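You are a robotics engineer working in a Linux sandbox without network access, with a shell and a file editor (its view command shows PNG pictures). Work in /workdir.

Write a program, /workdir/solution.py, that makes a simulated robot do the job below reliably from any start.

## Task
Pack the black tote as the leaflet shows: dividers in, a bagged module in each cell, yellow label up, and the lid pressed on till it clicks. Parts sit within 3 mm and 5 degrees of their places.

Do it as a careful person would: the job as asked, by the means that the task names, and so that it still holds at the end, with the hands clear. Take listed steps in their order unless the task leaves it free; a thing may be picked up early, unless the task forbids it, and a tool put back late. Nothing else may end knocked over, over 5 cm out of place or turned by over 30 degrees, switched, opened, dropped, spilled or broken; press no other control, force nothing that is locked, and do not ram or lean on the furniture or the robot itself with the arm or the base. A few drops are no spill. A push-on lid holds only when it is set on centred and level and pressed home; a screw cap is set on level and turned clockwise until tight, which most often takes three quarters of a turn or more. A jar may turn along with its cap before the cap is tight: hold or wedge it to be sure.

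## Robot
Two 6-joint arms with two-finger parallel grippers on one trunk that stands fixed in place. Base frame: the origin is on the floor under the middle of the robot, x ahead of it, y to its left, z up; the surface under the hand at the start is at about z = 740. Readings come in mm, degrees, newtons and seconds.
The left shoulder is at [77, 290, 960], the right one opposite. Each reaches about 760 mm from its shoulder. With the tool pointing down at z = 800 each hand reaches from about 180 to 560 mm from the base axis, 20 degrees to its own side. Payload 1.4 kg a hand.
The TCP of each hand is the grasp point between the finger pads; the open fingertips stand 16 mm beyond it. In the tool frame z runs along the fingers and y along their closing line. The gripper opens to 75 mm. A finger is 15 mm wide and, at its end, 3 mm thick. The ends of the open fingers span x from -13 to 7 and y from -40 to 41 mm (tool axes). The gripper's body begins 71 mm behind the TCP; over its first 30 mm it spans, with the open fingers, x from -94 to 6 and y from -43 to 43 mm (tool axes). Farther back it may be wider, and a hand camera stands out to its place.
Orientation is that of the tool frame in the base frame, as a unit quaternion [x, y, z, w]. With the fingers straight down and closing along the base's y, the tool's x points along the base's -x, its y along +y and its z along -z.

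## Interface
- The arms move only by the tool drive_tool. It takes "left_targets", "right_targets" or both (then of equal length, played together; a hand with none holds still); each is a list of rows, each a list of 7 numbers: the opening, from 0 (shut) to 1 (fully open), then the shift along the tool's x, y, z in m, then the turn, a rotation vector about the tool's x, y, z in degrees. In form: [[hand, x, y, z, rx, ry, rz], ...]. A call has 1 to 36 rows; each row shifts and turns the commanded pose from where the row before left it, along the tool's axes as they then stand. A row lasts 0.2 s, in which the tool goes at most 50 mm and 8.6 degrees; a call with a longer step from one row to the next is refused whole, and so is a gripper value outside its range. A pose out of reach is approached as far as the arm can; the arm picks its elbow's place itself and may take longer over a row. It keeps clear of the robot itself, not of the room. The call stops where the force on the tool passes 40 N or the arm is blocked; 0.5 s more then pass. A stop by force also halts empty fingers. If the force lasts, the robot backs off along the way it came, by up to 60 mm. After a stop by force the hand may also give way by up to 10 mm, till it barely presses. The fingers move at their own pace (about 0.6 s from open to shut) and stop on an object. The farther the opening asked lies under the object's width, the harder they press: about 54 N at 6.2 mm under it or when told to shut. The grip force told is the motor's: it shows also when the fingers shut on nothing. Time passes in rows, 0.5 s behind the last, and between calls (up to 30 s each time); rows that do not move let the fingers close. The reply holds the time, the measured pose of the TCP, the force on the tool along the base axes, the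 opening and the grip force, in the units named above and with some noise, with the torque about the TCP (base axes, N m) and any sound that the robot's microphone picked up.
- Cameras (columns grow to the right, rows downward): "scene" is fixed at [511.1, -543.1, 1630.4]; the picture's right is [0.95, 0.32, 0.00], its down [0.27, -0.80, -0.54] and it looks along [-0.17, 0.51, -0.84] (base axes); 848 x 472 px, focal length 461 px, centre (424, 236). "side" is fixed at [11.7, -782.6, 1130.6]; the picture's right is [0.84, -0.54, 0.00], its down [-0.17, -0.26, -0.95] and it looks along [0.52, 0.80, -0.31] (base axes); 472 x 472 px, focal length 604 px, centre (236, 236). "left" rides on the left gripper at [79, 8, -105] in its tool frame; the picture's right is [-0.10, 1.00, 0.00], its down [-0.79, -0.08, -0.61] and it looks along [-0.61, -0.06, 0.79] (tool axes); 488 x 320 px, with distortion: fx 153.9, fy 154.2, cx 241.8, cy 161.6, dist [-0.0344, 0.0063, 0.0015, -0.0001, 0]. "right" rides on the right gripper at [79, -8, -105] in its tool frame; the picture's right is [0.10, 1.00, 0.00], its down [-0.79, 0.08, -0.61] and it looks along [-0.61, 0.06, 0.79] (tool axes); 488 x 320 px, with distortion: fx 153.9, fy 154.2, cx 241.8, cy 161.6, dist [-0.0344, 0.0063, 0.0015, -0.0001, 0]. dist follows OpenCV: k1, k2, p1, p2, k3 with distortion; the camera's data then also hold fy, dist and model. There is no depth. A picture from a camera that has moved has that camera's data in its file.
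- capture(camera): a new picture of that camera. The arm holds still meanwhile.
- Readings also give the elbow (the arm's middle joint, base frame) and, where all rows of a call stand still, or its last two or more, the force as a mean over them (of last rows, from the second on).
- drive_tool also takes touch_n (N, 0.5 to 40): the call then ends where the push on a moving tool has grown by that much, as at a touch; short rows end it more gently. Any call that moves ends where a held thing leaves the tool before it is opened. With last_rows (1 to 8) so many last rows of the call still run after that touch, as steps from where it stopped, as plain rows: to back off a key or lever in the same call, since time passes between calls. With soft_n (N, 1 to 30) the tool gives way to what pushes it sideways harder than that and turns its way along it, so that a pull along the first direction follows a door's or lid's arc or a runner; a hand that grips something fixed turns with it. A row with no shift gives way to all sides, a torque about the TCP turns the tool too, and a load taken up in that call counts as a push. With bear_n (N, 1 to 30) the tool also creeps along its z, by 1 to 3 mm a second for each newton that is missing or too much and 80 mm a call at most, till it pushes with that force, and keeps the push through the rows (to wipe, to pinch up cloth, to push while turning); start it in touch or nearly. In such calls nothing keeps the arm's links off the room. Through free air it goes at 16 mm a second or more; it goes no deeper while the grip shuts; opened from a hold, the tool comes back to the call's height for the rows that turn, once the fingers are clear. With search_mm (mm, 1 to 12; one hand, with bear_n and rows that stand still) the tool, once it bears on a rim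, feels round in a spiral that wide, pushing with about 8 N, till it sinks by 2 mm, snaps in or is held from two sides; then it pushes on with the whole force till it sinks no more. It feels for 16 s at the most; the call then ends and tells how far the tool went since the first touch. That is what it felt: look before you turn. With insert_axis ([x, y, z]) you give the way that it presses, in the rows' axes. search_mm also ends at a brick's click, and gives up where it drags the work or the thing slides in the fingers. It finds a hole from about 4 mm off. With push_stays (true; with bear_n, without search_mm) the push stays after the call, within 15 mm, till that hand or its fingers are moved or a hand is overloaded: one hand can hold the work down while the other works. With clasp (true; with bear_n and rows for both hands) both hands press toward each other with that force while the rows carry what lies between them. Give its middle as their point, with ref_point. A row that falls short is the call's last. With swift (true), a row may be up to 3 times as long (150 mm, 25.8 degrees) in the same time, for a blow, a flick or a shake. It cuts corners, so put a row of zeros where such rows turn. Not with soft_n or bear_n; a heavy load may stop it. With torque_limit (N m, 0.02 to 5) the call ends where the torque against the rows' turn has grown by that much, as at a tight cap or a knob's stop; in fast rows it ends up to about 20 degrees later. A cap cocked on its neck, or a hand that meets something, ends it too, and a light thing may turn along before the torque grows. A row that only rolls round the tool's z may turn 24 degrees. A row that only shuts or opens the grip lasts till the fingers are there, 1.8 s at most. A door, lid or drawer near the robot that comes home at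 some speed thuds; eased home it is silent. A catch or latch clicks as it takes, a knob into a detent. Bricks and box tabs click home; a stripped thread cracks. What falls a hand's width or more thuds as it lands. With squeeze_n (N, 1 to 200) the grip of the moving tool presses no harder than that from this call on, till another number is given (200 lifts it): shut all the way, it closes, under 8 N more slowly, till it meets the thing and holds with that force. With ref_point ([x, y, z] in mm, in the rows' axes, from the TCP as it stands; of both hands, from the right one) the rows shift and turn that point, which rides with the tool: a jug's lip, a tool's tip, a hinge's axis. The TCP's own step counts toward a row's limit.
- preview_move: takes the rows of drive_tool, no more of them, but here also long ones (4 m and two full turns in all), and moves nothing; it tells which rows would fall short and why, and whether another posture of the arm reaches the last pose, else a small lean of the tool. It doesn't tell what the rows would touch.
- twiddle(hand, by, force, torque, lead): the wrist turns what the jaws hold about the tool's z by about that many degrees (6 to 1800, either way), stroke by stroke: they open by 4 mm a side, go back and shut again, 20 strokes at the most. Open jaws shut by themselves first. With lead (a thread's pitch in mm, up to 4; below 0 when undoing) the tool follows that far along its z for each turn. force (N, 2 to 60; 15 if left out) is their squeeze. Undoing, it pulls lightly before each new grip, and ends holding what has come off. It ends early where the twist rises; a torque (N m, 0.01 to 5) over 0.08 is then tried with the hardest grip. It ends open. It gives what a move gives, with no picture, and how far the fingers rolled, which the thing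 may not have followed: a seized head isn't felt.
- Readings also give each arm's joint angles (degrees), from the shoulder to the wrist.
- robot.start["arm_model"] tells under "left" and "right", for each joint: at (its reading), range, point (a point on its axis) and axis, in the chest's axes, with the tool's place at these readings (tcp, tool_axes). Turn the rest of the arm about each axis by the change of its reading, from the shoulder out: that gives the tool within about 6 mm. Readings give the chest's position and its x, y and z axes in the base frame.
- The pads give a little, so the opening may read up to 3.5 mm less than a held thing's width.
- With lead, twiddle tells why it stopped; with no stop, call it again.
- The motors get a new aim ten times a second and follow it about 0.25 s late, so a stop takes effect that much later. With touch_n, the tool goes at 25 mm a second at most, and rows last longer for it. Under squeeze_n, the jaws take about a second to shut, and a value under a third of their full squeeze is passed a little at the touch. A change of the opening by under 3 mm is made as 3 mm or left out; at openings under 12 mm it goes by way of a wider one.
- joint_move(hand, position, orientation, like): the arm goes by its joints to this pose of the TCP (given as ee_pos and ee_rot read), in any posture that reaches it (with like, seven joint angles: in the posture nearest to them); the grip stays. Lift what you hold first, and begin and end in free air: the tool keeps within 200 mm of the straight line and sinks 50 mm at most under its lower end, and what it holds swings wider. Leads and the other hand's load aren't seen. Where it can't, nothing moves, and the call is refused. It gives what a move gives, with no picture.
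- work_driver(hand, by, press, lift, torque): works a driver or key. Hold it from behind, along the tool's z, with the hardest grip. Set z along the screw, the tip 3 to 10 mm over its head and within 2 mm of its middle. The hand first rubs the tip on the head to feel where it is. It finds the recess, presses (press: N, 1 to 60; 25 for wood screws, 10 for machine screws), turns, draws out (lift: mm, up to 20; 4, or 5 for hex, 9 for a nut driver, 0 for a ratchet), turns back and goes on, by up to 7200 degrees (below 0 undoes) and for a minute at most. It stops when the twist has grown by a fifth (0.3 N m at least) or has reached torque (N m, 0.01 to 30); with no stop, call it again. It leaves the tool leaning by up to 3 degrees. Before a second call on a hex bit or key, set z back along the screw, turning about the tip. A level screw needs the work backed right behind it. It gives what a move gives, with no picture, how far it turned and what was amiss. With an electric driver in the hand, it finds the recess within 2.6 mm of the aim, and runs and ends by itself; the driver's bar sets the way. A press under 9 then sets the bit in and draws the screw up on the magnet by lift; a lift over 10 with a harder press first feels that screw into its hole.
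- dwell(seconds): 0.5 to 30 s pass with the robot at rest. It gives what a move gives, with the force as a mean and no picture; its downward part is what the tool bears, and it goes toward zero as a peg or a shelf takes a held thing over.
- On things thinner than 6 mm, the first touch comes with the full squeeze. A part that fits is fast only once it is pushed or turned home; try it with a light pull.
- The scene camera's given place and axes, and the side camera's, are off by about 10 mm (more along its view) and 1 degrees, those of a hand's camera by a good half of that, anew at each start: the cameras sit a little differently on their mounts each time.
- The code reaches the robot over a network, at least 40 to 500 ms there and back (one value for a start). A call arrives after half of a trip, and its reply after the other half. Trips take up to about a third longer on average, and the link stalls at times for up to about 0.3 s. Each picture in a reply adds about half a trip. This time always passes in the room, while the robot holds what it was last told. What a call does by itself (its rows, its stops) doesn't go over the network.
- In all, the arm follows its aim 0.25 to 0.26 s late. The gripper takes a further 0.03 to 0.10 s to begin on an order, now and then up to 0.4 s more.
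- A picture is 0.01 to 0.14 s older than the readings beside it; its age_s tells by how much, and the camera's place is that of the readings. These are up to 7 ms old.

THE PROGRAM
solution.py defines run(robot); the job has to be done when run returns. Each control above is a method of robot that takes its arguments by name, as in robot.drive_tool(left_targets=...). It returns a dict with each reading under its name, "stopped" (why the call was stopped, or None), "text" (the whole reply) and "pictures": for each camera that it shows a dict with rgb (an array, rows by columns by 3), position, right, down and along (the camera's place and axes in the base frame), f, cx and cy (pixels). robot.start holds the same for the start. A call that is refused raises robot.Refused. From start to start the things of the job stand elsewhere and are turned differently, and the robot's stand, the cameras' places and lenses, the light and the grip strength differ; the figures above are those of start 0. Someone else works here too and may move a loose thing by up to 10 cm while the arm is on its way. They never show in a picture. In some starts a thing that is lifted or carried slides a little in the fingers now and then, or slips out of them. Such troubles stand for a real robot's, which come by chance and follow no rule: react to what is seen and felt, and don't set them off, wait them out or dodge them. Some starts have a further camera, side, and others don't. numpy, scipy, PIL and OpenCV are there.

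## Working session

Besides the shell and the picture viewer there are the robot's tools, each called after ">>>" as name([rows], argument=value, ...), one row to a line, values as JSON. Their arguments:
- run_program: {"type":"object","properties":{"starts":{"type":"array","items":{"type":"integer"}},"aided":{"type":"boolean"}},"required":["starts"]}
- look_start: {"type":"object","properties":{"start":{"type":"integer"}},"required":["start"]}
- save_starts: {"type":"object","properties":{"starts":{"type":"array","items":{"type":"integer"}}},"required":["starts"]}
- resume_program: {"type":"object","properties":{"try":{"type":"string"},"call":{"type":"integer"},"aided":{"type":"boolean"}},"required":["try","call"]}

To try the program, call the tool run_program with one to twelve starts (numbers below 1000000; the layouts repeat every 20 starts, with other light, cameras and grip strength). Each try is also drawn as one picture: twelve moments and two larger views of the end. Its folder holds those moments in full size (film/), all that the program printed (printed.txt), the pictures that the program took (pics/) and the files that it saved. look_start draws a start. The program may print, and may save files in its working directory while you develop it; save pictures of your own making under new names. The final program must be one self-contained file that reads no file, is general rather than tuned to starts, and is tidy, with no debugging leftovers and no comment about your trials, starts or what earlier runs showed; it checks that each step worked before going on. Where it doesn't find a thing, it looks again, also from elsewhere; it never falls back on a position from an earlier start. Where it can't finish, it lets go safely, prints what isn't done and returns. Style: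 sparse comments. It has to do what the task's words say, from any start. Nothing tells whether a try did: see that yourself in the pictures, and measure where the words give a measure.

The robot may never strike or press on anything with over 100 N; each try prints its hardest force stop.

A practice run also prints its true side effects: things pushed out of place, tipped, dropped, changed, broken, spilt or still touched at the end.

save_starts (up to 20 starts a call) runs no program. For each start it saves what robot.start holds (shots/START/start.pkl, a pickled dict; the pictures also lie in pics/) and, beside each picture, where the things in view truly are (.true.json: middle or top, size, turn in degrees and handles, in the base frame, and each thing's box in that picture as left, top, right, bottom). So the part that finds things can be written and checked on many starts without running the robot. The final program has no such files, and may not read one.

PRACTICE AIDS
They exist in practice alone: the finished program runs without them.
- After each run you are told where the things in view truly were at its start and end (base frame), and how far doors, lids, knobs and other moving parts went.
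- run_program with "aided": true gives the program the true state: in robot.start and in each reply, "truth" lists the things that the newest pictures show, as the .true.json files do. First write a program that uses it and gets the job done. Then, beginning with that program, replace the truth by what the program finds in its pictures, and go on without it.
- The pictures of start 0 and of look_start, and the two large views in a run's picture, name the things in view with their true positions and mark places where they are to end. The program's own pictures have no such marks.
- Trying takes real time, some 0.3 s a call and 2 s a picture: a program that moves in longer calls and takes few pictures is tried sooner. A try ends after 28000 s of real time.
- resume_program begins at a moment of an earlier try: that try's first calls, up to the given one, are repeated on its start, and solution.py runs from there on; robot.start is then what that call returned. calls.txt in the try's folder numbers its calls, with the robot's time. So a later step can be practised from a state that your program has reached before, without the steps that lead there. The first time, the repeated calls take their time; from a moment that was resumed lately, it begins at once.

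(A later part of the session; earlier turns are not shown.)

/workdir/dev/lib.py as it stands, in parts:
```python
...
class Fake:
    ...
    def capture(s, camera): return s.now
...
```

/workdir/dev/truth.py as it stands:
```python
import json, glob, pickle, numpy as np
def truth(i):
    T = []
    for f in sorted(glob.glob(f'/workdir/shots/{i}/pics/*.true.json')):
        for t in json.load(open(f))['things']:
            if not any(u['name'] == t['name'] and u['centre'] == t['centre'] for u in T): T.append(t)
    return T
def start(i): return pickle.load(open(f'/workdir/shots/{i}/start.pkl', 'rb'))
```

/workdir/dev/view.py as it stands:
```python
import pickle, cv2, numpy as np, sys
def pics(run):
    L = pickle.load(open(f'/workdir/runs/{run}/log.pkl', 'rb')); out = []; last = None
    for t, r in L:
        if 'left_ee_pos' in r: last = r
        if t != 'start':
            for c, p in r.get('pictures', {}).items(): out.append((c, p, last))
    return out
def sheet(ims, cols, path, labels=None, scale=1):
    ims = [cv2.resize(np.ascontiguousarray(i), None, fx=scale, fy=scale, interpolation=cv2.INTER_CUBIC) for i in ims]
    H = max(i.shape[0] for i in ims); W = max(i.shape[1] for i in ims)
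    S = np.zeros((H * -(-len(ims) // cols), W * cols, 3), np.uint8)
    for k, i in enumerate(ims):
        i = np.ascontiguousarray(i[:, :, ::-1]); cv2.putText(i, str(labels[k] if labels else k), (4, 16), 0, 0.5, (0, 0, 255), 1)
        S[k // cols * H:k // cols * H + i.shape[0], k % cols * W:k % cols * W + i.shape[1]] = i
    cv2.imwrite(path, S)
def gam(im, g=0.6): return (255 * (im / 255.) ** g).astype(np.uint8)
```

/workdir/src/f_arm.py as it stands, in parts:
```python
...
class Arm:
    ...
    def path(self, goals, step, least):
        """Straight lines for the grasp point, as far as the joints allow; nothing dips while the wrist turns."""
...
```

```bash
cd /workdir && cat dev/lib.py dev/show.py dev/edit.py dev/replay.py; ls dev; ls runs/033_start43 runs/036_start53; ls runs | wc -l; ls runs/*/log.pkl
```

```text
import sys, pickle, glob
sys.path.insert(0, '/workdir/dev')
import numpy as np
np.set_printoptions(precision=2, suppress=True, linewidth=200)
for _f in sorted(glob.glob('/workdir/src/*.py')):
    exec(compile(open(_f).read(), _f, 'exec'))
from view import pics, sheet, gam
from truth import truth, start
def cam_pose(p): 
    R = np.array([p['right'], p['down'], p['along']]).T; u, _, v = np.linalg.svd(R)
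    return pose(p['position'], u @ v)
def read_pose(r, h): return pose(r[h + '_ee_pos'], Rotation.from_quat(r[h + '_ee_rot']).as_matrix())
def draw(view, things, S=3, allthings=None, crop=None, g=0.6, wire=False):
    im = cv2.resize(gam(view.rgb.clip(0, 255), g), None, fx=S, fy=S, interpolation=cv2.INTER_CUBIC)
    px = lambda uv: tuple(int(round(((x + .5) * S - .5) * 8)) for x in uv)
    cs, _ = cv2.findContours(cv2.resize((view.hidden[False] > 0).astype(np.uint8), None, fx=S, fy=S, interpolation=cv2.INTER_NEAREST), cv2.RETR_LIST, cv2.CHAIN_APPROX_SIMPLE)
    cv2.drawContours(im, cs, -1, (255, 128, 0), 1)
    for t in things:
        if wire:
            for s in t.solids:
                for a, b in s.ends:
                    L = apply(inv(view.T) @ t.T, np.linspace(a, b, 12))
                    L = L[L[:, 2] > 5]
                    uv = view.pixels(L).clip(-2000, 2000)
                    for u, v in zip(uv, uv[1:]): cv2.line(im, px(u), px(v), (255, 0, 255), 1, cv2.LINE_AA, 3)
        else:
            P, N, C = outline(view, t, allthings or things)
            U = view.project(apply(t.T, P)); o, w = find_edges(view, t, U, N, C, 2)
            for uv, ok in zip(U, (w > 0.3) & (abs(o) < 1.2)): cv2.circle(im, px(uv), 3 * S, (0, 255, 255) if ok else (255, 0, 0), -1, cv2.LINE_AA, 3)
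    if crop: im = im[crop[1] * S:crop[3] * S, crop[0] * S:crop[2] * S]
    return im

def log(*a): print(*[round(x, 2) if isinstance(x, float) else x for x in a])
class Fake:
    def __init__(s, run):
        s.L = pickle.load(open(f'/workdir/runs/{run}/log.pkl', 'rb')); s.start = s.L[0][1]; s.old = int(run[:3]) < 18
    def capture(s, camera): return s.now
    def shots(s, sc):
        for t, r in s.L[1:]:
            if 'left_ee_pos' in r:
                for a in sc.arms: a.note(r)
            elif r.get('pictures'):
                s.now = r; yield [a for a in sc.arms if a.hand in r['pictures']][0]

def find_run(key): return key if glob.glob(f'/workdir/runs/{key}') else sorted(glob.glob(f'/workdir/runs/{key}*'))[0].split('/')[-1]
def set_arm(x, s):
    x.camera.place, x.offsets.place, x.sag.place = s[:3]
    x.shoulder.place, x.slack = s[3:] if len(s) > 3 else (x.nominal, np.zeros(6))
    x.solved = None
def restore(F, t):
    """scene, arm, view and things of a traced look"""
    sc = Scene(F); arm = [x for x in sc.arms if x.hand == t['hand']][0]
    last = [r for n, r in F.L[:t['call']] if 'left_ee_pos' in r][-1]
    for x in sc.arms:
        x.note(last); set_arm(x, t['arms'][x.hand])
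    F.now = F.L[t['call']][1]
    if F.old: arm.read = camera_pose(F.now['pictures'][arm.hand]) @ inv(arm.mount)
    for k, T, c, f in t['things']:
        th = sc.all[k]; a = [x for x in sc.arms if x.hand == c]
        if a: sc.put(th, a[0], inv(a[0].T) @ T, np.ones(6)); a[0].held = th
        else: sc.put(th, None, T, th.leeway)
    return sc, arm, arm.picture()


def yaw_of(T):
    return np.degrees(np.arctan2(T[1, 0], T[0, 0]))
"""show.py run out.png idx [idx...] [-w] [-s S] [-c x0,y0,x1,y1] [-n cols] [-r]: overlays of traced looks"""
import sys; sys.path.insert(0, '/workdir/dev')
from lib import *
import argparse
ap = argparse.ArgumentParser(); ap.add_argument('run'); ap.add_argument('out'); ap.add_argument('idx', type=int, nargs='+')
ap.add_argument('-w', action='store_true'); ap.add_argument('-r', action='store_true'); ap.add_argument('-s', type=int, default=2); ap.add_argument('-c'); ap.add_argument('-n', type=int, default=2)
a = ap.parse_args()
run = find_run(a.run)
F = Fake(run); TR = pickle.load(open(f'/workdir/runs/{run}/trace.pkl', 'rb'))
ims = []
for i in a.idx:
    sc, arm, v = restore(F, TR[i]); things = sc.known
    crop = a.c and [int(x) for x in a.c.split(',')]
    ims.append(draw(v, [] if a.r else things + [arm.fingers], a.s, crop=crop, wire=a.w))
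sheet(ims, a.n, a.out, a.idx)
def sub(path, old, new):
    s=open(path).read(); assert s.count(old)==1, (path, old, s.count(old)); open(path,'w').write(s.replace(old,new))
def between(path, a, b, new):
    s=open(path).read(); i=s.index(a); j=s.index(b,i) if b else len(s); open(path,'w').write(s[:i]+new+s[j:])
J,G,H,F,E,D='src/i_job.py','src/g_scene.py','src/h_planning.py','src/f_arm.py','src/e_belief.py','src/d_vision.py'
"""Replays the looks of a run through the present src (estimation only)."""
import os; os.environ['OMP_NUM_THREADS'] = os.environ['OPENBLAS_NUM_THREADS'] = '1'
import sys; sys.path.insert(0, '/workdir/dev')
import lib
from lib import *
lib.log = lambda *a: None
NAMES = lambda k: {1: ('black tote', 37), 2: ('lid', 18.5), 4: ('short divider', 26)}.get(k, ('long divider', 26) if 4 < k < 8 else ('bagged module', 29) if k > 8 else None)
def terr(k, T, tr):
    n, h = NAMES(k); c = apply(T, [0, 0, h]); cand = [x for x in tr if n in x['name'] and 'holder' not in x['name']]
    if not cand: return np.full(3, np.nan)
    x = min(cand, key=lambda x: np.linalg.norm(x['centre'] - c)); d = c - x['centre']
    return d if np.linalg.norm(d) < 16 else np.full(3, np.nan)
def replay(key, setup=None, upto=9999):
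    run = find_run(key); F = Fake(run); TR = pickle.load(open(f'/workdir/runs/{run}/trace.pkl', 'rb'))
    by = {t['call']: (i, t) for i, t in enumerate(TR)}
    sc = Scene(F); views = []; seen = {}; fresh = None
    if setup: setup(sc)
    for n, (c, r) in enumerate(F.L):
        if n == 0: continue
        if 'left_ee_pos' in r:
            for a in sc.arms:
                if a.hand + '_targets' in c[1] or c[0] == 'dwell': a.note(r)
            continue
        if c[0] != 'capture' or c[1]['camera'] not in SIDE: continue
        arm = [a for a in sc.arms if a.hand == c[1]['camera']][0]; F.now = r
        if int(run[:3]) < 18: arm.read = camera_pose(r['pictures'][arm.hand]) @ inv(arm.mount)
        if n not in by:
            if not sc.known:
                seen.setdefault(arm.hand, []).append(arm.picture())
                if len(seen[arm.hand]) > 1: arm.find_fingers(seen[arm.hand])
            continue
        i, t = by[n]
        if i > upto: return
        if not views:
            arm.picture()
            for k, T, hand, f in t['things']:
                th = sc.all[k]; a = [x for x in sc.arms if x.hand == hand]
                if a and th.parent is not a[0]:
                    old = Arm.__new__(Arm); old.__dict__.update(a[0].__dict__); old.offsets, old.sag, old.shoulder, old.camera = Offsets(), Thing(), Thing(), Thing(); set_arm(old, t['arms'][hand])
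                    sc.lodge(th, a[0], inv(old.T) @ T, (2, 0.1, 2, 0.3, 2, 0.3)); a[0].held = th
                elif not a and isinstance(th.parent, Arm):
                    th.parent.held = None; tote = [x[1] for x in t['things'] if x[0] == 1][0]
                    p = inv(tote) @ T
                    seat = shift(0 if k < 8 else 44.5 * np.sign(p[0, 3]), 31 * round(p[1, 3] / 31) if k < 8 else 31 * np.floor(p[1, 3] / 31) + 15.5, 7 if k > 2 else 62) @ turn(z=90 * round(yaw_of(p) / 90))
                    sc.lodge(th, sc.tote, seat, th.play); fresh = th
                elif th not in sc.known:
                    if th.parent is None:
                        if th is sc.nest and T[1, 0] < 0: T = T @ turn(z=180)
                        sc.put(th, None, T, [5, 5, 0, 0, 0, 1.5])
                    else: sc.belief.add(th, 0.7 * th.leeway)
        views.append(arm.picture())
        if n + 1 in by and F.L[n + 1][0][1]['camera'] != arm.hand: continue
        found = sc.read(views)
        if fresh: found = sc.landed(views, fresh); fresh = None
        if i + 1 < len(TR):
            for k, T, hand, f in TR[i + 1]['things']:
                if sc.all[k] in sc.colours and sc.all[k] not in sc.known: sc.search(views[0], sc.all[k])
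        yield i, sc, views, found, r.get('truth', []) + F.L[n - len(views) + 1][1].get('truth', [])
        views = []
if __name__ == '__main__':
    for key in sys.argv[1:]:
        R = []
        for i, sc, views, found, tr in replay(key):
            for a in sc.arms:
                if a.held and found[sc.tote][1] > 50:
                    k = sc.all.index(a.held); e, et = terr(k, a.held.T, tr), terr(1, sc.tote.T, tr)
                    R.append([k, *(e - et)]); print(i, a.held.name[:6], 'rel', (e - et).round(1), 'tote', et.round(1), *found[a.held], *found[sc.tote])
        R = np.array(R)
        for nm, m in (('cards', (R[:, 0] > 3) & (R[:, 0] < 8)), ('modules', R[:, 0] > 8)): print(nm, np.nanmean(R[m, 1:], 0), np.nanstd(R[m, 1:], 0))
        for k, th in enumerate(sc.all):
            if k > 3 and th.parent is sc.tote: print(th.name, th.place[:3, 3], terr(k, th.T, tr) - terr(1, sc.tote.T, tr))
armfit.py
ba.py
base.py
bench.py
calls.py
calls2.py
campose.py
dead.py
drops.py
edit.py
err.py
events.py
fingerfit.py
geo.py
handwire.py
kin.py
lag.py
leaflet.py
lib.py
m_collect.py
m_drop.py
m_elbow.py
m_explore.py
m_lid.py
m_meddle.py
m_moved.py
m_servo.py
m_try.py
measure.py
mods.py
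needs.py
profile.py
reach.py
rec.py
rect.py
rel.py
replay.py
routes.py
selfc.py
shares.py
show.py
sights.py
slides.py
t_heal.py
t_locate.py
t_moved.py
t_stray.py
t_tilt.py
t_watch.py
tilts.py
tips.py
track.py
truth.py
view.py
wb.py
web.py
runs/033_start43:
calls.txt
film
film.png
log.pkl
log.txt
pics
printed.txt
snaps.pkl
solution.py
trace.pkl

runs/036_start53:
calls.txt
film
film.png
log.pkl
log.txt
pics
printed.txt
snaps.pkl
solution.py
trace.pkl
118
runs/002_start0/log.pkl
runs/004_start1/log.pkl
runs/005_start11/log.pkl
runs/005_start27/log.pkl
runs/005_start7/log.pkl
runs/006_start12/log.pkl
runs/006_start17/log.pkl
runs/006_start19/log.pkl
runs/006_start5/log.pkl
runs/008_start7/log.pkl
runs/009_start7/log.pkl
runs/011_start0/log.pkl
runs/012_start0/log.pkl
runs/013_start1/log.pkl
runs/013_start11/log.pkl
runs/013_start17/log.pkl
runs/014_start11/log.pkl
runs/015_start21/log.pkl
runs/016_start146/log.pkl
runs/016_start189/log.pkl
runs/016_start254/log.pkl
runs/017_start17/log.pkl
runs/018_start17/log.pkl
runs/019_start0/log.pkl
runs/021_start26/log.pkl
runs/021_start3/log.pkl
runs/025_start2/log.pkl
runs/026_start42/log.pkl
runs/027_start42/log.pkl
runs/028_start42/log.pkl
runs/031_start7/log.pkl
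runs/032_start66/log.pkl
runs/032_start69/log.pkl
runs/032_start74/log.pkl
runs/032_start77/log.pkl
runs/032_start88/log.pkl
runs/032_start97/log.pkl
runs/033_start43/log.pkl
runs/033_start44/log.pkl
runs/033_start50/log.pkl
runs/033_start52/log.pkl
runs/034_start53/log.pkl
runs/034_start55/log.pkl
runs/034_start58/log.pkl
runs/034_start61/log.pkl
runs/035_start61/log.pkl
runs/036_start53/log.pkl
runs/036_start56/log.pkl
runs/036_start61/log.pkl
runs/036_start63/log.pkl
```

```bash
cd /workdir && ls -la runs/03[2-6]_*/log.pkl runs/021*/log.pkl | awk '{print $5,$9}'; python3 dev/drops.py runs/032_* runs/033_* 2>&1 | tail -30; python3 - <<'EOF'
import json,glob,os
fs=sorted(glob.glob('/workdir/runs/039_start403/pics/*.json'), key=lambda f:int(os.path.basename(f).split('_')[0]))
for f in fs:
    d=json.load(open(f)); print(os.path.basename(f)[:-5], [round(v) for v in d['position']], d.get('t',''), end=' | ')
print(); print(json.load(open(fs[10])))
EOF
```

```text
20717571 runs/021_start26/log.pkl
30471461 runs/021_start3/log.pkl
97133083 runs/032_start66/log.pkl
99871744 runs/032_start69/log.pkl
91643044 runs/032_start74/log.pkl
91276447 runs/032_start77/log.pkl
86418288 runs/032_start88/log.pkl
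101768829 runs/032_start97/log.pkl
77318482 runs/033_start43/log.pkl
73009358 runs/033_start44/log.pkl
84761604 runs/033_start50/log.pkl
79348637 runs/033_start52/log.pkl
80240163 runs/034_start53/log.pkl
57204989 runs/034_start55/log.pkl
52941657 runs/034_start58/log.pkl
84826765 runs/034_start61/log.pkl
24190082 runs/035_start61/log.pkl
58798115 runs/036_start53/log.pkl
54422143 runs/036_start56/log.pkl
56861438 runs/036_start61/log.pkl
58266085 runs/036_start63/log.pkl
inner 36 (outward +) esterr, at release, drop, end, end esterr
 mean [-0.08  0.02  0.17  0.06  0.   -0.03  0.17  0.03  0.02  0.03 15.19] 
 std  [0.49 0.52 0.58 0.55 0.47 0.5  0.71 0.6  0.53 0.54 4.55]
outer 24 (outward +) esterr, at release, drop, end, end esterr
 mean [ 0.05  0.   -0.67  0.58  0.71  0.08  0.04  0.67  0.2   0.05 24.88] 
 std  [0.49 0.51 1.31 0.57 1.88 0.28 1.   0.62 0.94 0.51 3.54]
000_left [238, 113, 1079]  | 000_scene [-232, -870, 2229]  | 000_side [145, -857, 1240]  | 000_right [197, -195, 1120]  | 003_left [212, 205, 1070]  | 007_left [186, 278, 1070]  | 010_right [209, -208, 1072]  | 014_right [186, -278, 1071]  | 021_right [301, -142, 1100]  | 026_right [161, -186, 1103]  | 031_right [232, -325, 1101]  | 038_left [261, 248, 1102]  | 043_left [334, 360, 922]  | 047_left [338, 360, 894]  | 056_left [320, -60, 953]  | 057_right [223, -209, 960]  | 063_left [316, -67, 938]  | 064_right [223, -209, 960]  | 073_left [316, -68, 912]  | 074_right [223, -209, 960]  | 088_left [316, -67, 916]  | 089_right [223, -209, 960]  | 094_left [464, 394, 918]  | 097_left [462, 394, 897]  | 108_left [463, 71, 954]  | 109_right [232, -174, 956]  | 118_left [463, 69, 932]  | 119_right [232, -174, 956]  | 124_left [463, 68, 935]  | 125_right [232, -174, 956]  | 133_left [464, 68, 909]  | 134_right [232,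 -174, 956]  | 147_left [464, 68, 912]  | 148_right [232, -174, 956]  | 155_left [424, 391, 917]  | 158_left [424, 391, 896]  | 167_left [435, 72, 954]  | 168_right [202, -175, 955]  | 175_left [433, 68, 936]  | 176_right [202, -175, 955]  | 184_left [432, 66, 908]  | 185_right [202, -175, 955]  | 199_left [431, 67, 915]  | 200_right [202, -175, 955]  | 204_left [392, 375, 935]  | 208_left [391, 376, 912]  | 217_left [406, 56, 970]  | 218_right [172, -174, 955]  | 227_left [401, 55, 956]  | 228_right [170, -174, 954]  | 237_left [402, 55, 927]  | 238_right [170, -174, 954]  | 251_left [402, 56, 930]  | 252_right [170, -174, 954]  | 259_right [444, -391, 930]  | 262_right [447, -390, 904]  | 272_right [489, -130, 964]  | 273_left [253, 81, 962]  | 278_right [488, -130, 950]  | 279_left [253, 80, 962]  | 288_right [488, -129, 920]  | 289_left [253, 80, 962]  | 300_right [488, -131, 903]  | 301_left [253, 80, 962]  | 306_right [488, -133, 929]  | 307_left [253, 80, 961]  | 311_right [393, -382, 947]  | 315_right [390, -384, 921]  | 324_right [457, -121, 981]  | 325_left [223, 78, 957]  | 331_right [456, -118, 966]  | 332_left [223, 78, 957]  | 340_right [455, -118, 939]  | 341_left [223, 78, 957]  | 351_right [456, -119, 913]  | 352_left [223, 78, 957]  | 360_right [457, -120, 912]  | 361_left [222, 78, 957]  | 366_right [457, -122, 944]  | 367_left [222, 78, 957]  | 371_right [340, -393, 950]  | 375_right [336, -392, 921]  | 385_right [426, -117, 986]  | 386_left [191, 77, 958]  | 391_right [424, -117, 966]  | 392_left [191, 77, 958]  | 400_right [424, -118, 939]  | 401_left [191, 77, 958]  | 408_right [425, -118, 912]  | 409_left [191, 77, 958]  | 414_right [425, -118, 945]  | 415_left [191, 77, 958]  | 420_right [283, -399, 951]  | 423_right [282, -400, 922]  | 431_right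 [396, -120, 981]  | 432_left [159, 77, 958]  | 436_right [394, -117, 966]  | 437_left [159, 77, 958]  | 445_right [394, -117, 940]  | 446_left [159, 77, 958]  | 451_right [394, -117, 922]  | 452_left [159, 77, 958]  | 457_right [393, -117, 946]  | 458_left [159, 77, 958]  | 463_right [458, -481, 950]  | 466_right [459, -480, 922]  | 477_right [489, -205, 983]  | 478_left [249, -13, 961]  | 482_right [487, -203, 967]  | 483_left [249, -13, 962]  | 491_right [488, -206, 938]  | 492_left [249, -13, 962]  | 500_right [488, -205, 922]  | 501_left [249, -14, 962]  | 506_right [488, -206, 949]  | 507_left [249, -14, 961]  | 512_right [405, -470, 966]  | 515_right [403, -470, 938]  | 523_right [456, -189, 998]  | 524_left [206, -50, 961]  | 529_right [456, -189, 985]  | 530_left [206, -50, 961]  | 537_right [455, -191, 955]  | 538_left [206, -50, 961]  | 550_right [456, -190, 927]  | 551_left [206, -50, 961]  | 556_right [457, -190, 962]  | 557_left [206, -50, 961]  | 561_right [347, -478, 966]  | 565_right [348, -478, 936]  | 572_right [426, -188, 996]  | 573_left [176, -53, 961]  | 577_right [426, -188, 982]  | 578_left [176, -53, 961]  | 585_right [426, -188, 954]  | 586_left [175, -53, 961]  | 596_right [426, -189, 927]  | 597_left [175, -53, 961]  | 602_right [427, -189, 961]  | 603_left [175, -53, 961]  | 607_right [247, -332, 954]  | 610_right [246, -333, 928]  | 616_right [366, -33, 993]  | 617_left [125, -49, 962]  | 622_right [368, -30, 979]  | 623_left [125, -49, 962]  | 630_right [368, -28, 951]  | 631_left [124, -49, 962]  | 640_right [367, -30, 933]  | 641_left [124, -49, 962]  | 646_right [366, -31, 960]  | 647_left [124, -49, 962]  | 652_right [248, -208, 915]  | 655_right [246, -201, 893]  | 664_right [441, -161, 951]  | 665_left [206, 35, 964]  | 674_right [442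, -160, 940]  | 675_left [381, 170, 961]  | 678_right [442, -160, 940]  | 679_left [206, 32, 958]  | 694_right [440, -160, 929]  | 695_left [205, 33, 958]  | 706_right [442, -160, 970]  | 707_left [205, 33, 958]  | 
{'position': [232.0, -325.2, 1100.7], 'right': [0.012, 0.9992, -0.037], 'down': [0.6891, 0.0185, 0.7245], 'along': [0.7246, -0.0341, -0.6883], 'f': 153.9, 'cx': 241.8, 'cy': 161.6, 'fy': 154.2, 'dist': [-0.0344, 0.0063, 0.0015, -0.0001, 0], 'model': 'radial', 'age_s': 0.051}
```

```bash
cd /workdir && cat dev/view.py && python3 - <<'EOF'
import cv2,numpy as np
R='/workdir/runs/039_start403/pics/'
ims=[]
for n in ['278_right','288_right','300_right','306_right','279_left','289_left','301_left','307_left']:
    im=cv2.imread(R+n+'.png'); im=(255*(im/255.)**0.6).astype(np.uint8)
    c=im[90:270,150:330] if 'right' in n else im[30:150,260:380]
    c=cv2.resize(c,(450,450),interpolation=cv2.INTER_CUBIC); cv2.putText(c,n,(5,20),0,0.6,(0,255,255),2); ims.append(c)
cv2.imwrite('/workdir/tmp/a.png',np.vstack([np.hstack(ims[:4]),np.hstack(ims[4:])]))
EOF
sed -n 270,310p runs/039_start403/calls.txt | tr '\n' ';'
```

```text
import pickle, cv2, numpy as np, sys
def pics(run):
    L = pickle.load(open(f'/workdir/runs/{run}/log.pkl', 'rb')); out = []; last = None
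    for t, r in L:
        if 'left_ee_pos' in r: last = r
        if t != 'start':
            for c, p in r.get('pictures', {}).items(): out.append((c, p, last))
    return out
def sheet(ims, cols, path, labels=None, scale=1):
    ims = [cv2.resize(np.ascontiguousarray(i), None, fx=scale, fy=scale, interpolation=cv2.INTER_CUBIC) for i in ims]
    H = max(i.shape[0] for i in ims); W = max(i.shape[1] for i in ims)
    S = np.zeros((H * -(-len(ims) // cols), W * cols, 3), np.uint8)
    for k, i in enumerate(ims):
        i = np.ascontiguousarray(i[:, :, ::-1]); cv2.putText(i, str(labels[k] if labels else k), (4, 16), 0, 0.5, (0, 0, 255), 1)
        S[k // cols * H:k // cols * H + i.shape[0], k % cols * W:k % cols * W + i.shape[1]] = i
    cv2.imwrite(path, S)
def gam(im, g=0.6): return (255 * (im / 255.) ** g).astype(np.uint8)
270 469.7 s drive_tool;271 471.1 s drive_tool;272 472.3 s dwell;273 472.6 s capture;274 476.5 s drive_tool;275 477.7 s dwell;276 477.9 s capture;277 481.4 s drive_tool;278 482.3 s drive_tool;279 483.2 s drive_tool;280 484.2 s drive_tool;281 486.1 s drive_tool;282 488.1 s drive_tool;283 491.4 s drive_tool;284 492.6 s dwell;285 492.9 s capture;286 493.2 s capture;287 497.2 s drive_tool;288 498.4 s drive_tool;289 499.7 s drive_tool;290 501.0 s drive_tool;291 502.2 s dwell;292 502.5 s capture;293 502.8 s capture;294 506.4 s drive_tool;295 507.6 s drive_tool;296 508.7 s drive_tool;297 509.9 s drive_tool;298 511.0 s drive_tool;299 512.2 s dwell;300 512.4 s capture;301 512.8 s capture;302 518.0 s drive_tool;303 519.1 s drive_tool;304 520.3 s drive_tool;305 521.4 s drive_tool;306 522.9 s drive_tool;307 524.2 s drive_tool;308 525.5 s drive_tool;309 526.9 s drive_tool;310 528.1 s dwell;
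```

View /workdir/tmp/a.png

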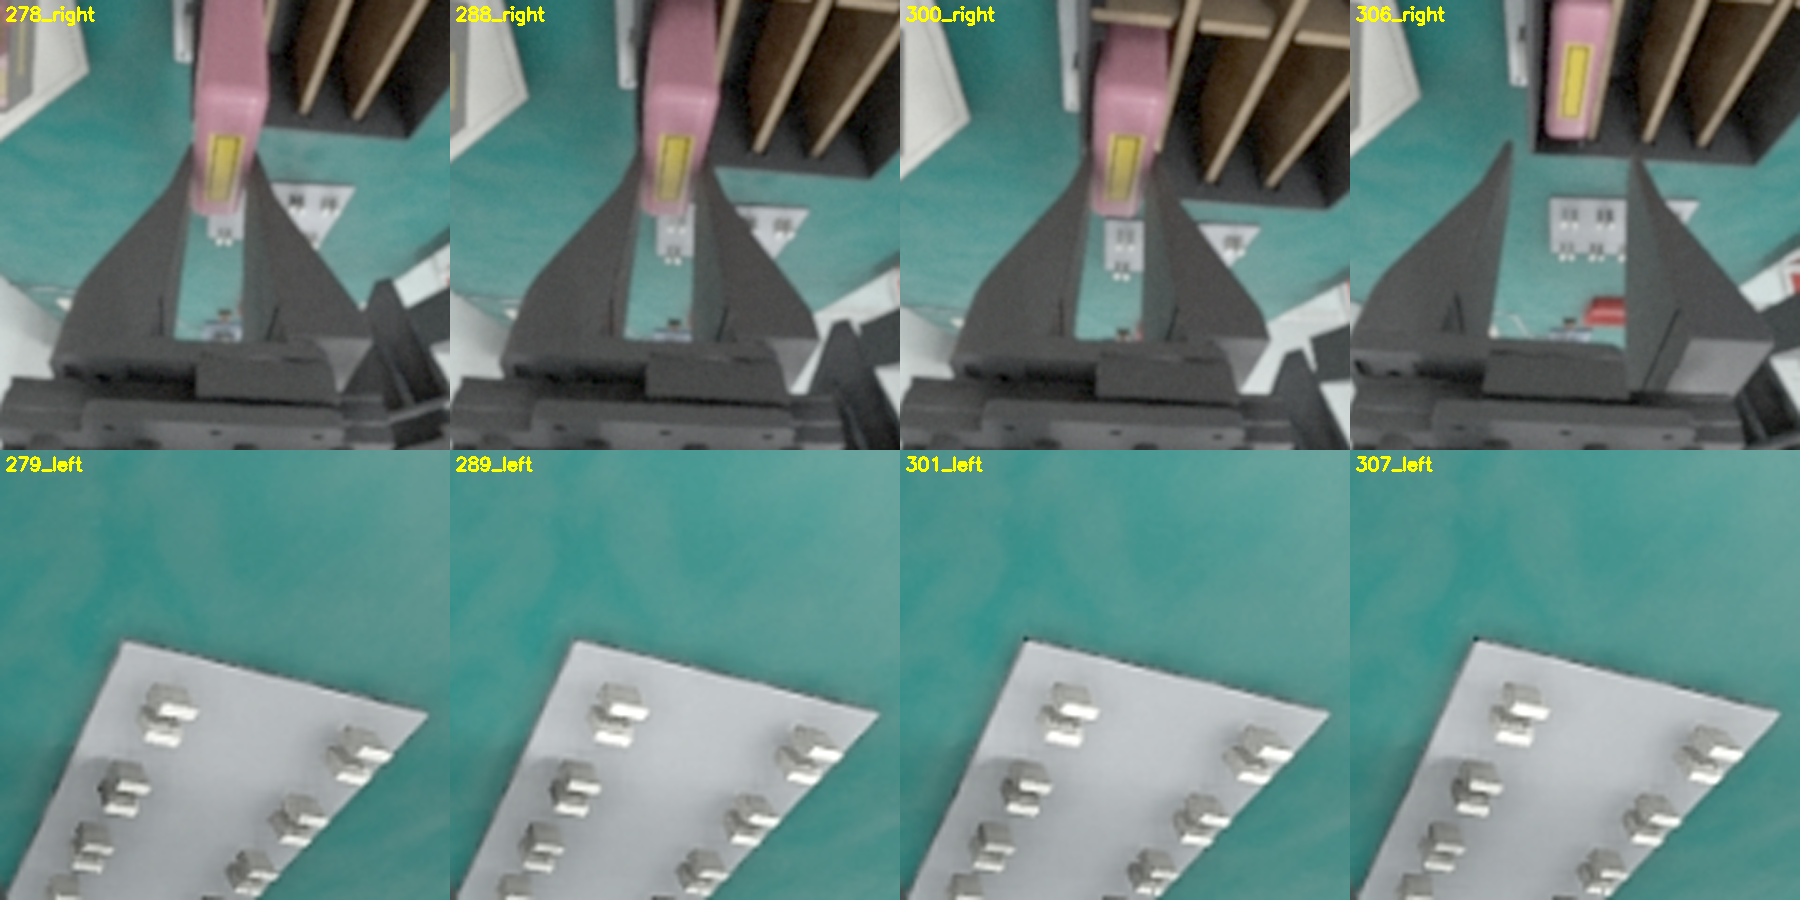

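```bash
cd /workdir && sed -n 300,325p runs/039_start403/calls.txt | tr '\n' ';'; echo; python3 dev/drops.py -v runs/032_* runs/033_* 2>&1 | grep -v "^ \|^inner\|^outer" | grep "46.5" ; grep -h "release\|PLACED module" runs/032_start66/log.txt | tail -17
```

```text
300 512.4 s capture;301 512.8 s capture;302 518.0 s drive_tool;303 519.1 s drive_tool;304 520.3 s drive_tool;305 521.4 s drive_tool;306 522.9 s drive_tool;307 524.2 s drive_tool;308 525.5 s drive_tool;309 526.9 s drive_tool;310 528.1 s dwell;311 528.3 s capture;312 528.6 s capture;313 534.3 s drive_tool;314 535.6 s drive_tool;315 537.0 s drive_tool;316 538.3 s drive_tool;317 539.6 s drive_tool;318 540.8 s dwell;319 541.0 s capture;320 541.4 s capture;321 546.8 s drive_tool;322 547.9 s drive_tool;323 548.9 s drive_tool;324 550.1 s dwell;325 550.3 s capture;
start66 57 l [46.5 44.5] esterr [0.2 0.1] at release [-0.5  0.5] h 24.0 tilt 0.0 drop [0. 0.] end [-0.5  0.5] end esterr [2.3 0.3] (58, 67)
start66 97 r [-46.5  44.5] esterr [0.1 0.4] at release [0.5 0.5] h 27.0 tilt 0.0 drop [0. 0.] end [0.5 0.5] end esterr [0.6 0.2] (80, 91)
start66 109 r [ 46.5 -44.5] esterr [0.8 0.1] at release [-1.5 -0.5] h 26.0 tilt 0.0 drop [0. 0.] end [-1.5 -0.5] end esterr [0.4 0.2] (121, 124)
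start66 147 r [-46.5 -44.5] esterr [ 0.6 -0.2] at release [-0.5 -0.5] h 22.0 tilt 0.0 drop [0. 0.] end [-0.5 -0.5] end esterr [0.7 0. ] (73, 80)
start69 59 l [46.5 44.5] esterr [-0.5 -0.1] at release [0.5 0.5] h 30.0 tilt 1.0 drop [-1.  0.] end [-0.5  0.5] end esterr [-0.3 -0.6] (120, 128)
start69 111 r [-46.5  44.5] esterr [0.3 0.1] at release [-0.5  0.5] h 24.0 tilt 1.0 drop [-1.  1.] end [-1.5  1.5] end esterr [1.2 0.1] (62, 63)
start69 125 r [ 46.5 -44.5] esterr [0.8 0.4] at release [-0.5 -1.5] h 24.0 tilt 0.0 drop [0. 0.] end [-0.5 -1.5] end esterr [1.6 0.1] (50, 57)
start69 167 r [-46.5 -44.5] esterr [ 0.3 -0.1] at release [-0.5 -0.5] h 26.0 tilt 0.0 drop [0. 0.] end [-0.5 -0.5] end esterr [ 1.1 -0.5] (83, 87)
start74 60 r [46.5 44.5] esterr [ 0.6 -0.7] at release [-0.5  0.5] h 27.0 tilt 0.0 drop [-1.  0.] end [-1.5  0.5] end esterr [0.1 0.7] (83, 87)
start74 100 r [-46.5  44.5] esterr [0.2 0.2] at release [-0.5  0.5] h 24.0 tilt 1.0 drop [1. 1.] end [0.5 1.5] end esterr [-0.5 -0.3] (60, 63)
start74 116 r [ 46.5 -44.5] esterr [ 1.1 -0.4] at release [-1.5 -0.5] h 26.0 tilt 1.0 drop [1. 0.] end [-0.5 -0.5] end esterr [ 0.3 -0.3] (109, 110)
start74 158 r [-46.5 -44.5] esterr [-0.3 -0.5] at release [0.5 0.5] h 24.0 tilt 0.0 drop [-1.  0.] end [-0.5  0.5] end esterr [-0.5 -0.6] (55, 59)
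start77 59 r [46.5 44.5] esterr [-0.3 -0.4] at release [-3.5  1.5] h 26.0 tilt 7.0 drop [5. 0.] end [1.5 1.5] end esterr [ 0.2 -0.7] (60, 66)
start77 99 r [-46.5  44.5] esterr [-0.3  1.2] at release [ 0.5 -0.5] h 26.0 tilt 1.0 drop [0. 0.] end [ 0.5 -0.5] end esterr [0.6 1.3] (84, 86)
start77 115 r [ 46.5 -44.5] esterr [-0.1  0.3] at release [-3.5 -0.5] h 18.0 tilt 6.0 drop [5. 0.] end [ 1.5 -0.5] end esterr [ 0.4 -0.4] (42, 46)
start77 159 r [-46.5 -44.5] esterr [0.3 0.7] at release [-0.5 -1.5] h 27.0 tilt 0.0 drop [0. 0.] end [-0.5 -1.5] end esterr [0.4 0.7] (34, 35)
start88 55 l [46.5 44.5] esterr [-0.1 -0.3] at release [0.5 0.5] h 23.0 tilt 0.0 drop [0. 0.] end [0.5 0.5] end esterr [ 0.  -0.1] (80, 81)
start88 95 r [-46.5  44.5] esterr [-0.1 -0.8] at release [0.5 1.5] h 24.0 tilt 0.0 drop [0. 0.] end [0.5 1.5] end esterr [-0.3 -0.5] (50, 54)
start88 111 r [ 46.5 -44.5] esterr [ 0.1 -0.4] at release [-0.5 -0.5] h 29.0 tilt 0.0 drop [-1.  0.] end [-1.5 -0.5] end esterr [ 0.5 -0.5] (113, 117)
start88 151 r [-46.5 -44.5] esterr [0.6 0.9] at release [-0.5 -1.5] h 29.0 tilt 0.0 drop [0. 0.] end [-0.5 -1.5] end esterr [-0.4  0.7] (49, 51)
start97 79 r [46.5 44.5] esterr [-0.1  0.8] at release [-3.5 -0.5] h 30.0 tilt 7.0 drop [6. 0.] end [ 2.5 -0.5] end esterr [2.9 0.8] (47, 58)
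start97 123 r [-46.5  44.5] esterr [-0.9  0.4] at release [0.5 0.5] h 27.0 tilt 1.0 drop [0. 0.] end [0.5 0.5] end esterr [0.2 0.1] (76, 80)
start97 135 r [ 46.5 -44.5] esterr [-0.6  0.3] at release [-2.5 -0.5] h 16.0 tilt 6.0 drop [2. 0.] end [-0.5 -0.5] end esterr [-0.4  0.1] (46, 50)
start97 173 r [-46.5 -44.5] esterr [0.2 0.2] at release [-0.5 -0.5] h 18.0 tilt 0.0 drop [0. 0.] end [-0.5 -0.5] end esterr [-0.1  0.3] (38, 41)
p43 release 748.00 [0.1 -0.2 -0.3 0.0 -0.0 0.0] [0.7 -1.2 1.9] 1.81
p57 release 770.50 [-0.0 0.4 23.8 0.1 0.2 0.1] [0.4 -0.6 -0.5] 7.00
p59 PLACED module (58,67) [0.2 -1.8 -0.0 -0.0 0.0 0.6]
p71 release 759.50 [-0.6 -0.2 11.2 0.0 0.1 -0.1] [2.7 1.0 -1.0] 5.08
p73 PLACED module (66,69) [-0.5 -0.4 0.1 0.1 -0.0 -0.1]
p83 release 762.50 [0.3 0.3 15.1 0.2 -0.1 0.1] [-1.8 -0.6 0.3] 5.88
p85 PLACED module (72,81) [1.0 0.1 0.0 0.0 0.0 0.2]
p97 release 771.50 [-0.3 0.6 26.6 0.1 0.1 -0.1] [-0.7 -0.1 -1.1] 8.06
p99 PLACED module (80,91) [-0.1 1.2 0.0 0.1 -0.0 -0.1]
p109 release 773.50 [-0.3 -0.7 26.1 -0.1 0.2 0.0] [-0.4 -0.8 -0.5] 5.85
p111 PLACED module (121,124) [-0.3 -1.1 0.1 0.2 0.0 -0.4]
p123 release 762.50 [0.1 -0.1 16.2 -0.2 -0.0 -0.0] [-1.2 -0.2 -0.6] 6.64
p125 PLACED module (78,85) [-0.6 -0.2 0.1 -0.1 -0.0 -0.1]
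p135 release 763.50 [0.0 0.0 15.6 0.2 0.0 -0.1] [0.6 0.8 -0.2] 5.94
p137 PLACED module (87,90) [-0.0 0.0 0.1 0.1 0.0 -0.0]
p147 release 770.50 [0.0 0.3 22.6 0.3 0.2 -0.1] [0.6 0.3 1.1] 5.26
p149 PLACED module (73,80) [-0.1 0.2 -0.0 0.0 0.0 0.1]
```

```bash
cd /workdir && cat > solution.py <<'EOF'
def run(robot):
    def show(tag):
        r = robot.capture(camera='right')
        for x in r.get('truth', []):
            if ('module' in x['name'] and x['centre'][1] > -200) or 'tote' in x['name'] or 'divider' in x['name'] and 'holder' not in x['name']:
                print(tag, {k: v for k, v in x.items() if k not in ('box', 'boxes', 'size')})
    def tell(r):
        print([r['right_' + k] for k in ('ee_pos', 'ee_rot', 'force', 'finger_gap', 'finger_force', 'joint angles')], r['stopped'])
    tell(robot.start)
    show('held')
    tell(robot.drive_tool(right_targets=[[24 / 75, 0, 0, 0, 0, 0, 0]] * 2))
    show('opened')
    tell(robot.drive_tool(right_targets=[[24 / 75, 0, 0, -0.012, 0, 0, 0]] * 2))
    show('up')
EOF
```

```text
(no output)
```

>>> resume_program(try="039_start403", call=318, aided=true)

```text
start 403: the program ran to its end; ended at 544 s after 5 calls; force stops 0; side effects: none; picture: runs/040_start403/film.png
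truly, at the start (base frame, mm): short divider middle [346.0, 248.0, 772.0], turned -88.0 degrees; long divider middle [385.0, 250.0, 772.0], turned -88.0 degrees; long divider middle [421.0, 251.0, 772.0], turned -88.0 degrees; long divider middle [457.0, 253.0, 772.0], turned -88.0 degrees; bagged module middle [258.0, -309.0, 774.0], turned -82.0 degrees; bagged module middle [311.0, -301.0, 774.0], turned -82.0 degrees; bagged module middle [365.0, -294.0, 774.0], turned -82.0 degrees; bagged module middle [418.0, -286.0, 774.0], turned -82.0 degrees; bagged module middle [273.0, -412.0, 774.0], turned -82.0 degrees; bagged module middle [326.0, -404.0, 774.0], turned -82.0 degrees; bagged module middle [380.0, -397.0, 774.0], turned -82.0 degrees; bagged module middle [433.0, -389.0, 774.0], turned -82.0 degrees; blue lid middle [247.0, -106.0, 758.0], turned -97.0 degrees; divider holder middle [402.0, 251.0, 751.0], turned -88.0 degrees; black tote middle [430.0, -70.0, 777.0], turned -90.0 degrees; bag holder middle [346.0, -349.0, 747.0], turned -82.0 degrees
truly, at the end (base frame, mm): short divider middle [430.0, -70.0, 773.0], turned 0.0 degrees; long divider middle [398.0, -70.0, 773.0], turned -90.0 degrees; long divider middle [429.0, -71.0, 773.0], turned -90.0 degrees; long divider middle [460.0, -70.0, 773.0], turned -90.0 degrees; bagged module middle [258.0, -309.0, 774.0], turned -82.0 degrees; bagged module middle [311.0, -301.0, 774.0], turned -82.0 degrees; bagged module middle [445.0, -27.0, 776.0], turned -90.0 degrees; bagged module middle [474.0, -26.0, 776.0], turned -90.0 degrees; bagged module middle [273.0, -412.0, 774.0], turned -82.0 degrees; bagged module middle [326.0, -404.0, 774.0], turned -82.0 degrees; bagged module middle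 [380.0, -397.0, 774.0], turned -82.0 degrees; bagged module middle [433.0, -389.0, 774.0], turned -82.0 degrees; blue lid middle [247.0, -106.0, 758.0], turned -97.0 degrees; black tote middle [430.0, -70.0, 777.0], turned -90.0 degrees; divider holder middle [402.0, 251.0, 751.0], turned -88.0 degrees; tote leaflet middle [656.0, -162.0, 873.0], turned -93.0 degrees
 'bagged module', 'centre': [473.0, -26.0, 776.0], 'yaw': -91.0, 'tilt': 0, 'foot_top_z': [747.0, 805.0]}
held {'name': 'black tote', 'centre': [430.0, -70.0, 777.0], 'yaw': -90.0, 'tilt': 0, 'foot_top_z': [743.0, 811.0]}
held {'name': 'tote leaflet', 'centre': [656.0, -162.0, 873.0], 'yaw': -93.0, 'tilt': 0, 'foot_top_z': [740.0, 1005.0]}
[[448.9, -24.0, 822.3], [0.72, -0.688, -0.052, -0.071], [1.4, 1.3, 0.8], 24.1, 0.0, [37.2, 51.3, 0.0, 65.8, 55.8, 82.8, -55.0]] None
opened {'name': 'short divider', 'centre': [430.0, -70.0, 773.0], 'yaw': 0.0, 'tilt': 0, 'foot_top_z': [747.0, 799.0]}
opened {'name': 'long divider', 'centre': [398.0, -70.0, 773.0], 'yaw': -90.0, 'tilt': 0, 'foot_top_z': [747.0, 799.0]}
opened {'name': 'long divider', 'centre': [429.0, -71.0, 773.0], 'yaw': -90.0, 'tilt': 0, 'foot_top_z': [747.0, 799.0]}
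opened {'name': 'long divider', 'centre': [460.0, -70.0, 773.0], 'yaw': -90.0, 'tilt': 0, 'foot_top_z': [747.0, 799.0]}
opened {'name': 'bagged module', 'centre': [445.0, -27.0, 776.0], 'yaw': -90.0, 'tilt': 0, 'foot_top_z': [747.0, 805.0]}
opened {'name': 'bagged module', 'centre': [474.0, -26.0, 776.0], 'yaw': -90.0, 'tilt': 0, 'foot_top_z': [747.0, 805.0]}
opened {'name': 'black tote', 'centre': [430.0, -70.0, 777.0], 'yaw': -90.0, 'tilt': 0, 'foot_top_z': [743.0, 811.0]}
opened {'name': 'tote leaflet', 'centre': [656.0, -162.0, 873.0], 'yaw': -93.0, 'tilt': 0, 'foot_top_z': [740.0, 1005.0]}
[[447.1, -29.7, 844.8], [0.719, -0.689, -0.052, -0.069], [1.7, 1.1, -1.0], 24.1, 0.0, [36.8, 48.9, 0.0, 64.9, 59.3, 82.8, -55.3]] None
up {'name': 'short divider', 'centre': [430.0, -70.0, 773.0], 'yaw': 0.0, 'tilt': 0, 'foot_top_z': [747.0, 799.0]}
up {'name': 'long divider', 'centre': [398.0, -70.0, 773.0], 'yaw': -90.0, 'tilt': 0, 'foot_top_z': [747.0, 799.0]}
up {'name': 'long divider', 'centre': [429.0, -71.0, 773.0], 'yaw': -90.0, 'tilt': 0, 'foot_top_z': [747.0, 799.0]}
up {'name': 'long divider', 'centre': [460.0, -70.0, 773.0], 'yaw': -90.0, 'tilt': 0, 'foot_top_z': [747.0, 799.0]}
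up {'name': 'bagged module', 'centre': [445.0, -27.0, 776.0], 'yaw': -90.0, 'tilt': 0, 'foot_top_z': [747.0, 805.0]}
up {'name': 'bagged module', 'centre': [474.0, -26.0, 776.0], 'yaw': -90.0, 'tilt': 0, 'foot_top_z': [747.0, 805.0]}
up {'name': 'black tote', 'centre': [430.0, -70.0, 777.0], 'yaw': -90.0, 'tilt': 0, 'foot_top_z': [743.0, 811.0]}
up {'name': 'tote leaflet', 'centre': [656.0, -162.0, 873.0], 'yaw': -93.0, 'tilt': 0, 'foot_top_z': [740.0, 1005.0]}
```

```bash
cd /workdir && cp solution.py dev/m_peek.py && cp tmp/solution_037.py solution.py && python3 - <<'EOF'
import glob,os
calls=[l.split() for l in open('runs/039_start403/calls.txt')]
caps=[int(c[0]) for c in calls if c[-1]=='capture']
pics=sorted([os.path.basename(f)[:-4] for f in glob.glob('runs/039_start403/pics/*.png') if not os.path.basename(f).startswith('000')], key=lambda s:int(s.split('_')[0]))
print(len(caps),len(pics))
print([(c,p) for c,p in zip(caps,pics) if 250<int(p.split('_')[0])<370])
EOF
cat runs/040_start403/printed.txt | head -12
```

```text
160 160
[(217, '251_left'), (218, '252_right'), (224, '259_right'), (227, '262_right'), (236, '272_right'), (237, '273_left'), (242, '278_right'), (243, '279_left'), (251, '288_right'), (252, '289_left'), (262, '300_right'), (263, '301_left'), (268, '306_right'), (269, '307_left'), (273, '311_right'), (276, '315_right'), (285, '324_right'), (286, '325_left'), (292, '331_right'), (293, '332_left'), (300, '340_right'), (301, '341_left'), (311, '351_right'), (312, '352_left'), (319, '360_right'), (320, '361_left'), (325, '366_right'), (326, '367_left')]
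[[448.4, -23.5, 821.9], [0.72, -0.688, -0.052, -0.07], [-0.4, 0.7, -0.5], 19.9, 32.0, [37.3, 51.4, 0.0, 65.7, 55.9, 82.9, -54.8]] None
held {'name': 'short divider', 'centre': [430.0, -70.0, 773.0], 'yaw': 0.0, 'tilt': 0, 'foot_top_z': [747.0, 799.0]}
held {'name': 'long divider', 'centre': [398.0, -70.0, 773.0], 'yaw': -90.0, 'tilt': 0, 'foot_top_z': [747.0, 799.0]}
held {'name': 'long divider', 'centre': [429.0, -71.0, 773.0], 'yaw': -90.0, 'tilt': 0, 'foot_top_z': [747.0, 799.0]}
held {'name': 'long divider', 'centre': [460.0, -70.0, 773.0], 'yaw': -90.0, 'tilt': 0, 'foot_top_z': [747.0, 799.0]}
held {'name': 'bagged module', 'centre': [445.0, -26.0, 787.0], 'yaw': -90.0, 'tilt': 0, 'foot_top_z': [758.0, 817.0]}
held {'name': 'bagged module', 'centre': [473.0, -26.0, 776.0], 'yaw': -91.0, 'tilt': 0, 'foot_top_z': [747.0, 805.0]}
held {'name': 'black tote', 'centre': [430.0, -70.0, 777.0], 'yaw': -90.0, 'tilt': 0, 'foot_top_z': [743.0, 811.0]}
held {'name': 'tote leaflet', 'centre': [656.0, -162.0, 873.0], 'yaw': -93.0, 'tilt': 0, 'foot_top_z': [740.0, 1005.0]}
[[448.9, -24.0, 822.3], [0.72, -0.688, -0.052, -0.071], [1.4, 1.3, 0.8], 24.1, 0.0, [37.2, 51.3, 0.0, 65.8, 55.8, 82.8, -55.0]] None
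opened {'name': 'short divider', 'centre': [430.0, -70.0, 773.0], 'yaw': 0.0, 'tilt': 0, 'foot_top_z': [747.0, 799.0]}
opened {'name': 'long divider', 'centre': [398.0, -70.0, 773.0], 'yaw': -90.0, 'tilt': 0, 'foot_top_z': [747.0, 799.0]}
```

```bash
cd /workdir && sed -i "s/if ('module' in x\['name'\] and x\['centre'\]\[1\] > -200) or 'tote' in x\['name'\] or 'divider' in x\['name'\] and 'holder' not in x\['name'\]:/if ('module' in x['name'] and x['centre'][1] > -200) or 'black' in x['name']:/" dev/m_peek.py && cp dev/m_peek.py solution.py && sed -n 252,270p runs/039_start403/calls.txt | tr '\n' ';'
```

```text
252 437.4 s capture;253 442.7 s drive_tool;254 443.8 s drive_tool;255 444.9 s drive_tool;256 446.3 s drive_tool;257 447.6 s drive_tool;258 448.9 s drive_tool;259 450.3 s drive_tool;260 451.6 s drive_tool;261 452.8 s dwell;262 453.0 s capture;263 453.4 s capture;264 457.4 s drive_tool;265 458.7 s drive_tool;266 460.1 s drive_tool;267 461.4 s dwell;268 461.6 s capture;269 461.9 s capture;270 469.7 s drive_tool;
```

>>> resume_program(try="039_start403", call=261, aided=true)

```text
start 403: the program ran to its end; ended at 456 s after 5 calls; force stops 0; side effects: none; picture: runs/041_start403/film.png
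truly, at the start (base frame, mm): short divider middle [346.0, 248.0, 772.0], turned -88.0 degrees; long divider middle [385.0, 250.0, 772.0], turned -88.0 degrees; long divider middle [421.0, 251.0, 772.0], turned -88.0 degrees; long divider middle [457.0, 253.0, 772.0], turned -88.0 degrees; bagged module middle [258.0, -309.0, 774.0], turned -82.0 degrees; bagged module middle [311.0, -301.0, 774.0], turned -82.0 degrees; bagged module middle [365.0, -294.0, 774.0], turned -82.0 degrees; bagged module middle [418.0, -286.0, 774.0], turned -82.0 degrees; bagged module middle [273.0, -412.0, 774.0], turned -82.0 degrees; bagged module middle [326.0, -404.0, 774.0], turned -82.0 degrees; bagged module middle [380.0, -397.0, 774.0], turned -82.0 degrees; bagged module middle [433.0, -389.0, 774.0], turned -82.0 degrees; blue lid middle [247.0, -106.0, 758.0], turned -97.0 degrees; divider holder middle [402.0, 251.0, 751.0], turned -88.0 degrees; black tote middle [430.0, -70.0, 777.0], turned -90.0 degrees; bag holder middle [346.0, -349.0, 747.0], turned -82.0 degrees
truly, at the end (base frame, mm): short divider middle [430.0, -70.0, 773.0], turned 0.0 degrees; long divider middle [398.0, -71.0, 773.0], turned -90.0 degrees; long divider middle [429.0, -71.0, 773.0], turned -90.0 degrees; long divider middle [460.0, -70.0, 773.0], turned -90.0 degrees; bagged module middle [258.0, -309.0, 774.0], turned -82.0 degrees; bagged module middle [311.0, -301.0, 774.0], turned -82.0 degrees; bagged module middle [365.0, -294.0, 774.0], turned -82.0 degrees; bagged module middle [474.0, -27.0, 776.0], turned -90.0 degrees; bagged module middle [273.0, -412.0, 774.0], turned -82.0 degrees; bagged module middle [326.0, -404.0, 774.0], turned -82.0 degrees; bagged module middle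 [380.0, -397.0, 774.0], turned -82.0 degrees; bagged module middle [433.0, -389.0, 774.0], turned -82.0 degrees; blue lid middle [247.0, -106.0, 758.0], turned -97.0 degrees; black tote middle [430.0, -70.0, 777.0], turned -90.0 degrees; divider holder middle [402.0, 251.0, 751.0], turned -88.0 degrees; tote leaflet middle [656.0, -162.0, 873.0], turned -93.0 degrees
[[478.8, -19.6, 832.7], [0.711, -0.68, -0.118, -0.136], [0.2, 1.1, 0.0], 19.9, 32.0, [32.4, 51.6, 0.0, 63.1, 53.0, 73.2, -58.3]] None
held {'name': 'bagged module', 'centre': [476.0, -25.0, 797.0], 'yaw': -90.0, 'tilt': 1, 'foot_top_z': [768.0, 826.0]}
held {'name': 'black tote', 'centre': [430.0, -70.0, 777.0], 'yaw': -90.0, 'tilt': 0, 'foot_top_z': [743.0, 811.0]}
[[476.9, -20.3, 832.9], [0.711, -0.681, -0.121, -0.131], [-1.8, 0.0, 0.1], 24.1, 0.0, [32.4, 51.7, 0.0, 62.8, 53.8, 73.0, -58.3]] None
opened {'name': 'bagged module', 'centre': [474.0, -27.0, 776.0], 'yaw': -90.0, 'tilt': 0, 'foot_top_z': [747.0, 805.0]}
opened {'name': 'black tote', 'centre': [430.0, -70.0, 777.0], 'yaw': -90.0, 'tilt': 0, 'foot_top_z': [743.0, 811.0]}
[[477.2, -29.4, 847.5], [0.71, -0.682, -0.122, -0.126], [1.0, 0.6, -0.9], 24.1, 0.0, [31.5, 50.5, 0.0, 61.5, 57.1, 72.8, -59.1]] None
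up {'name': 'bagged module', 'centre': [474.0, -27.0, 776.0], 'yaw': -90.0, 'tilt': 0, 'foot_top_z': [747.0, 805.0]}
up {'name': 'black tote', 'centre': [430.0, -70.0, 777.0], 'yaw': -90.0, 'tilt': 0, 'foot_top_z': [743.0, 811.0]}
```

```bash
cd /workdir && cp tmp/solution_037.py solution.py
```

```text
(no output)
```

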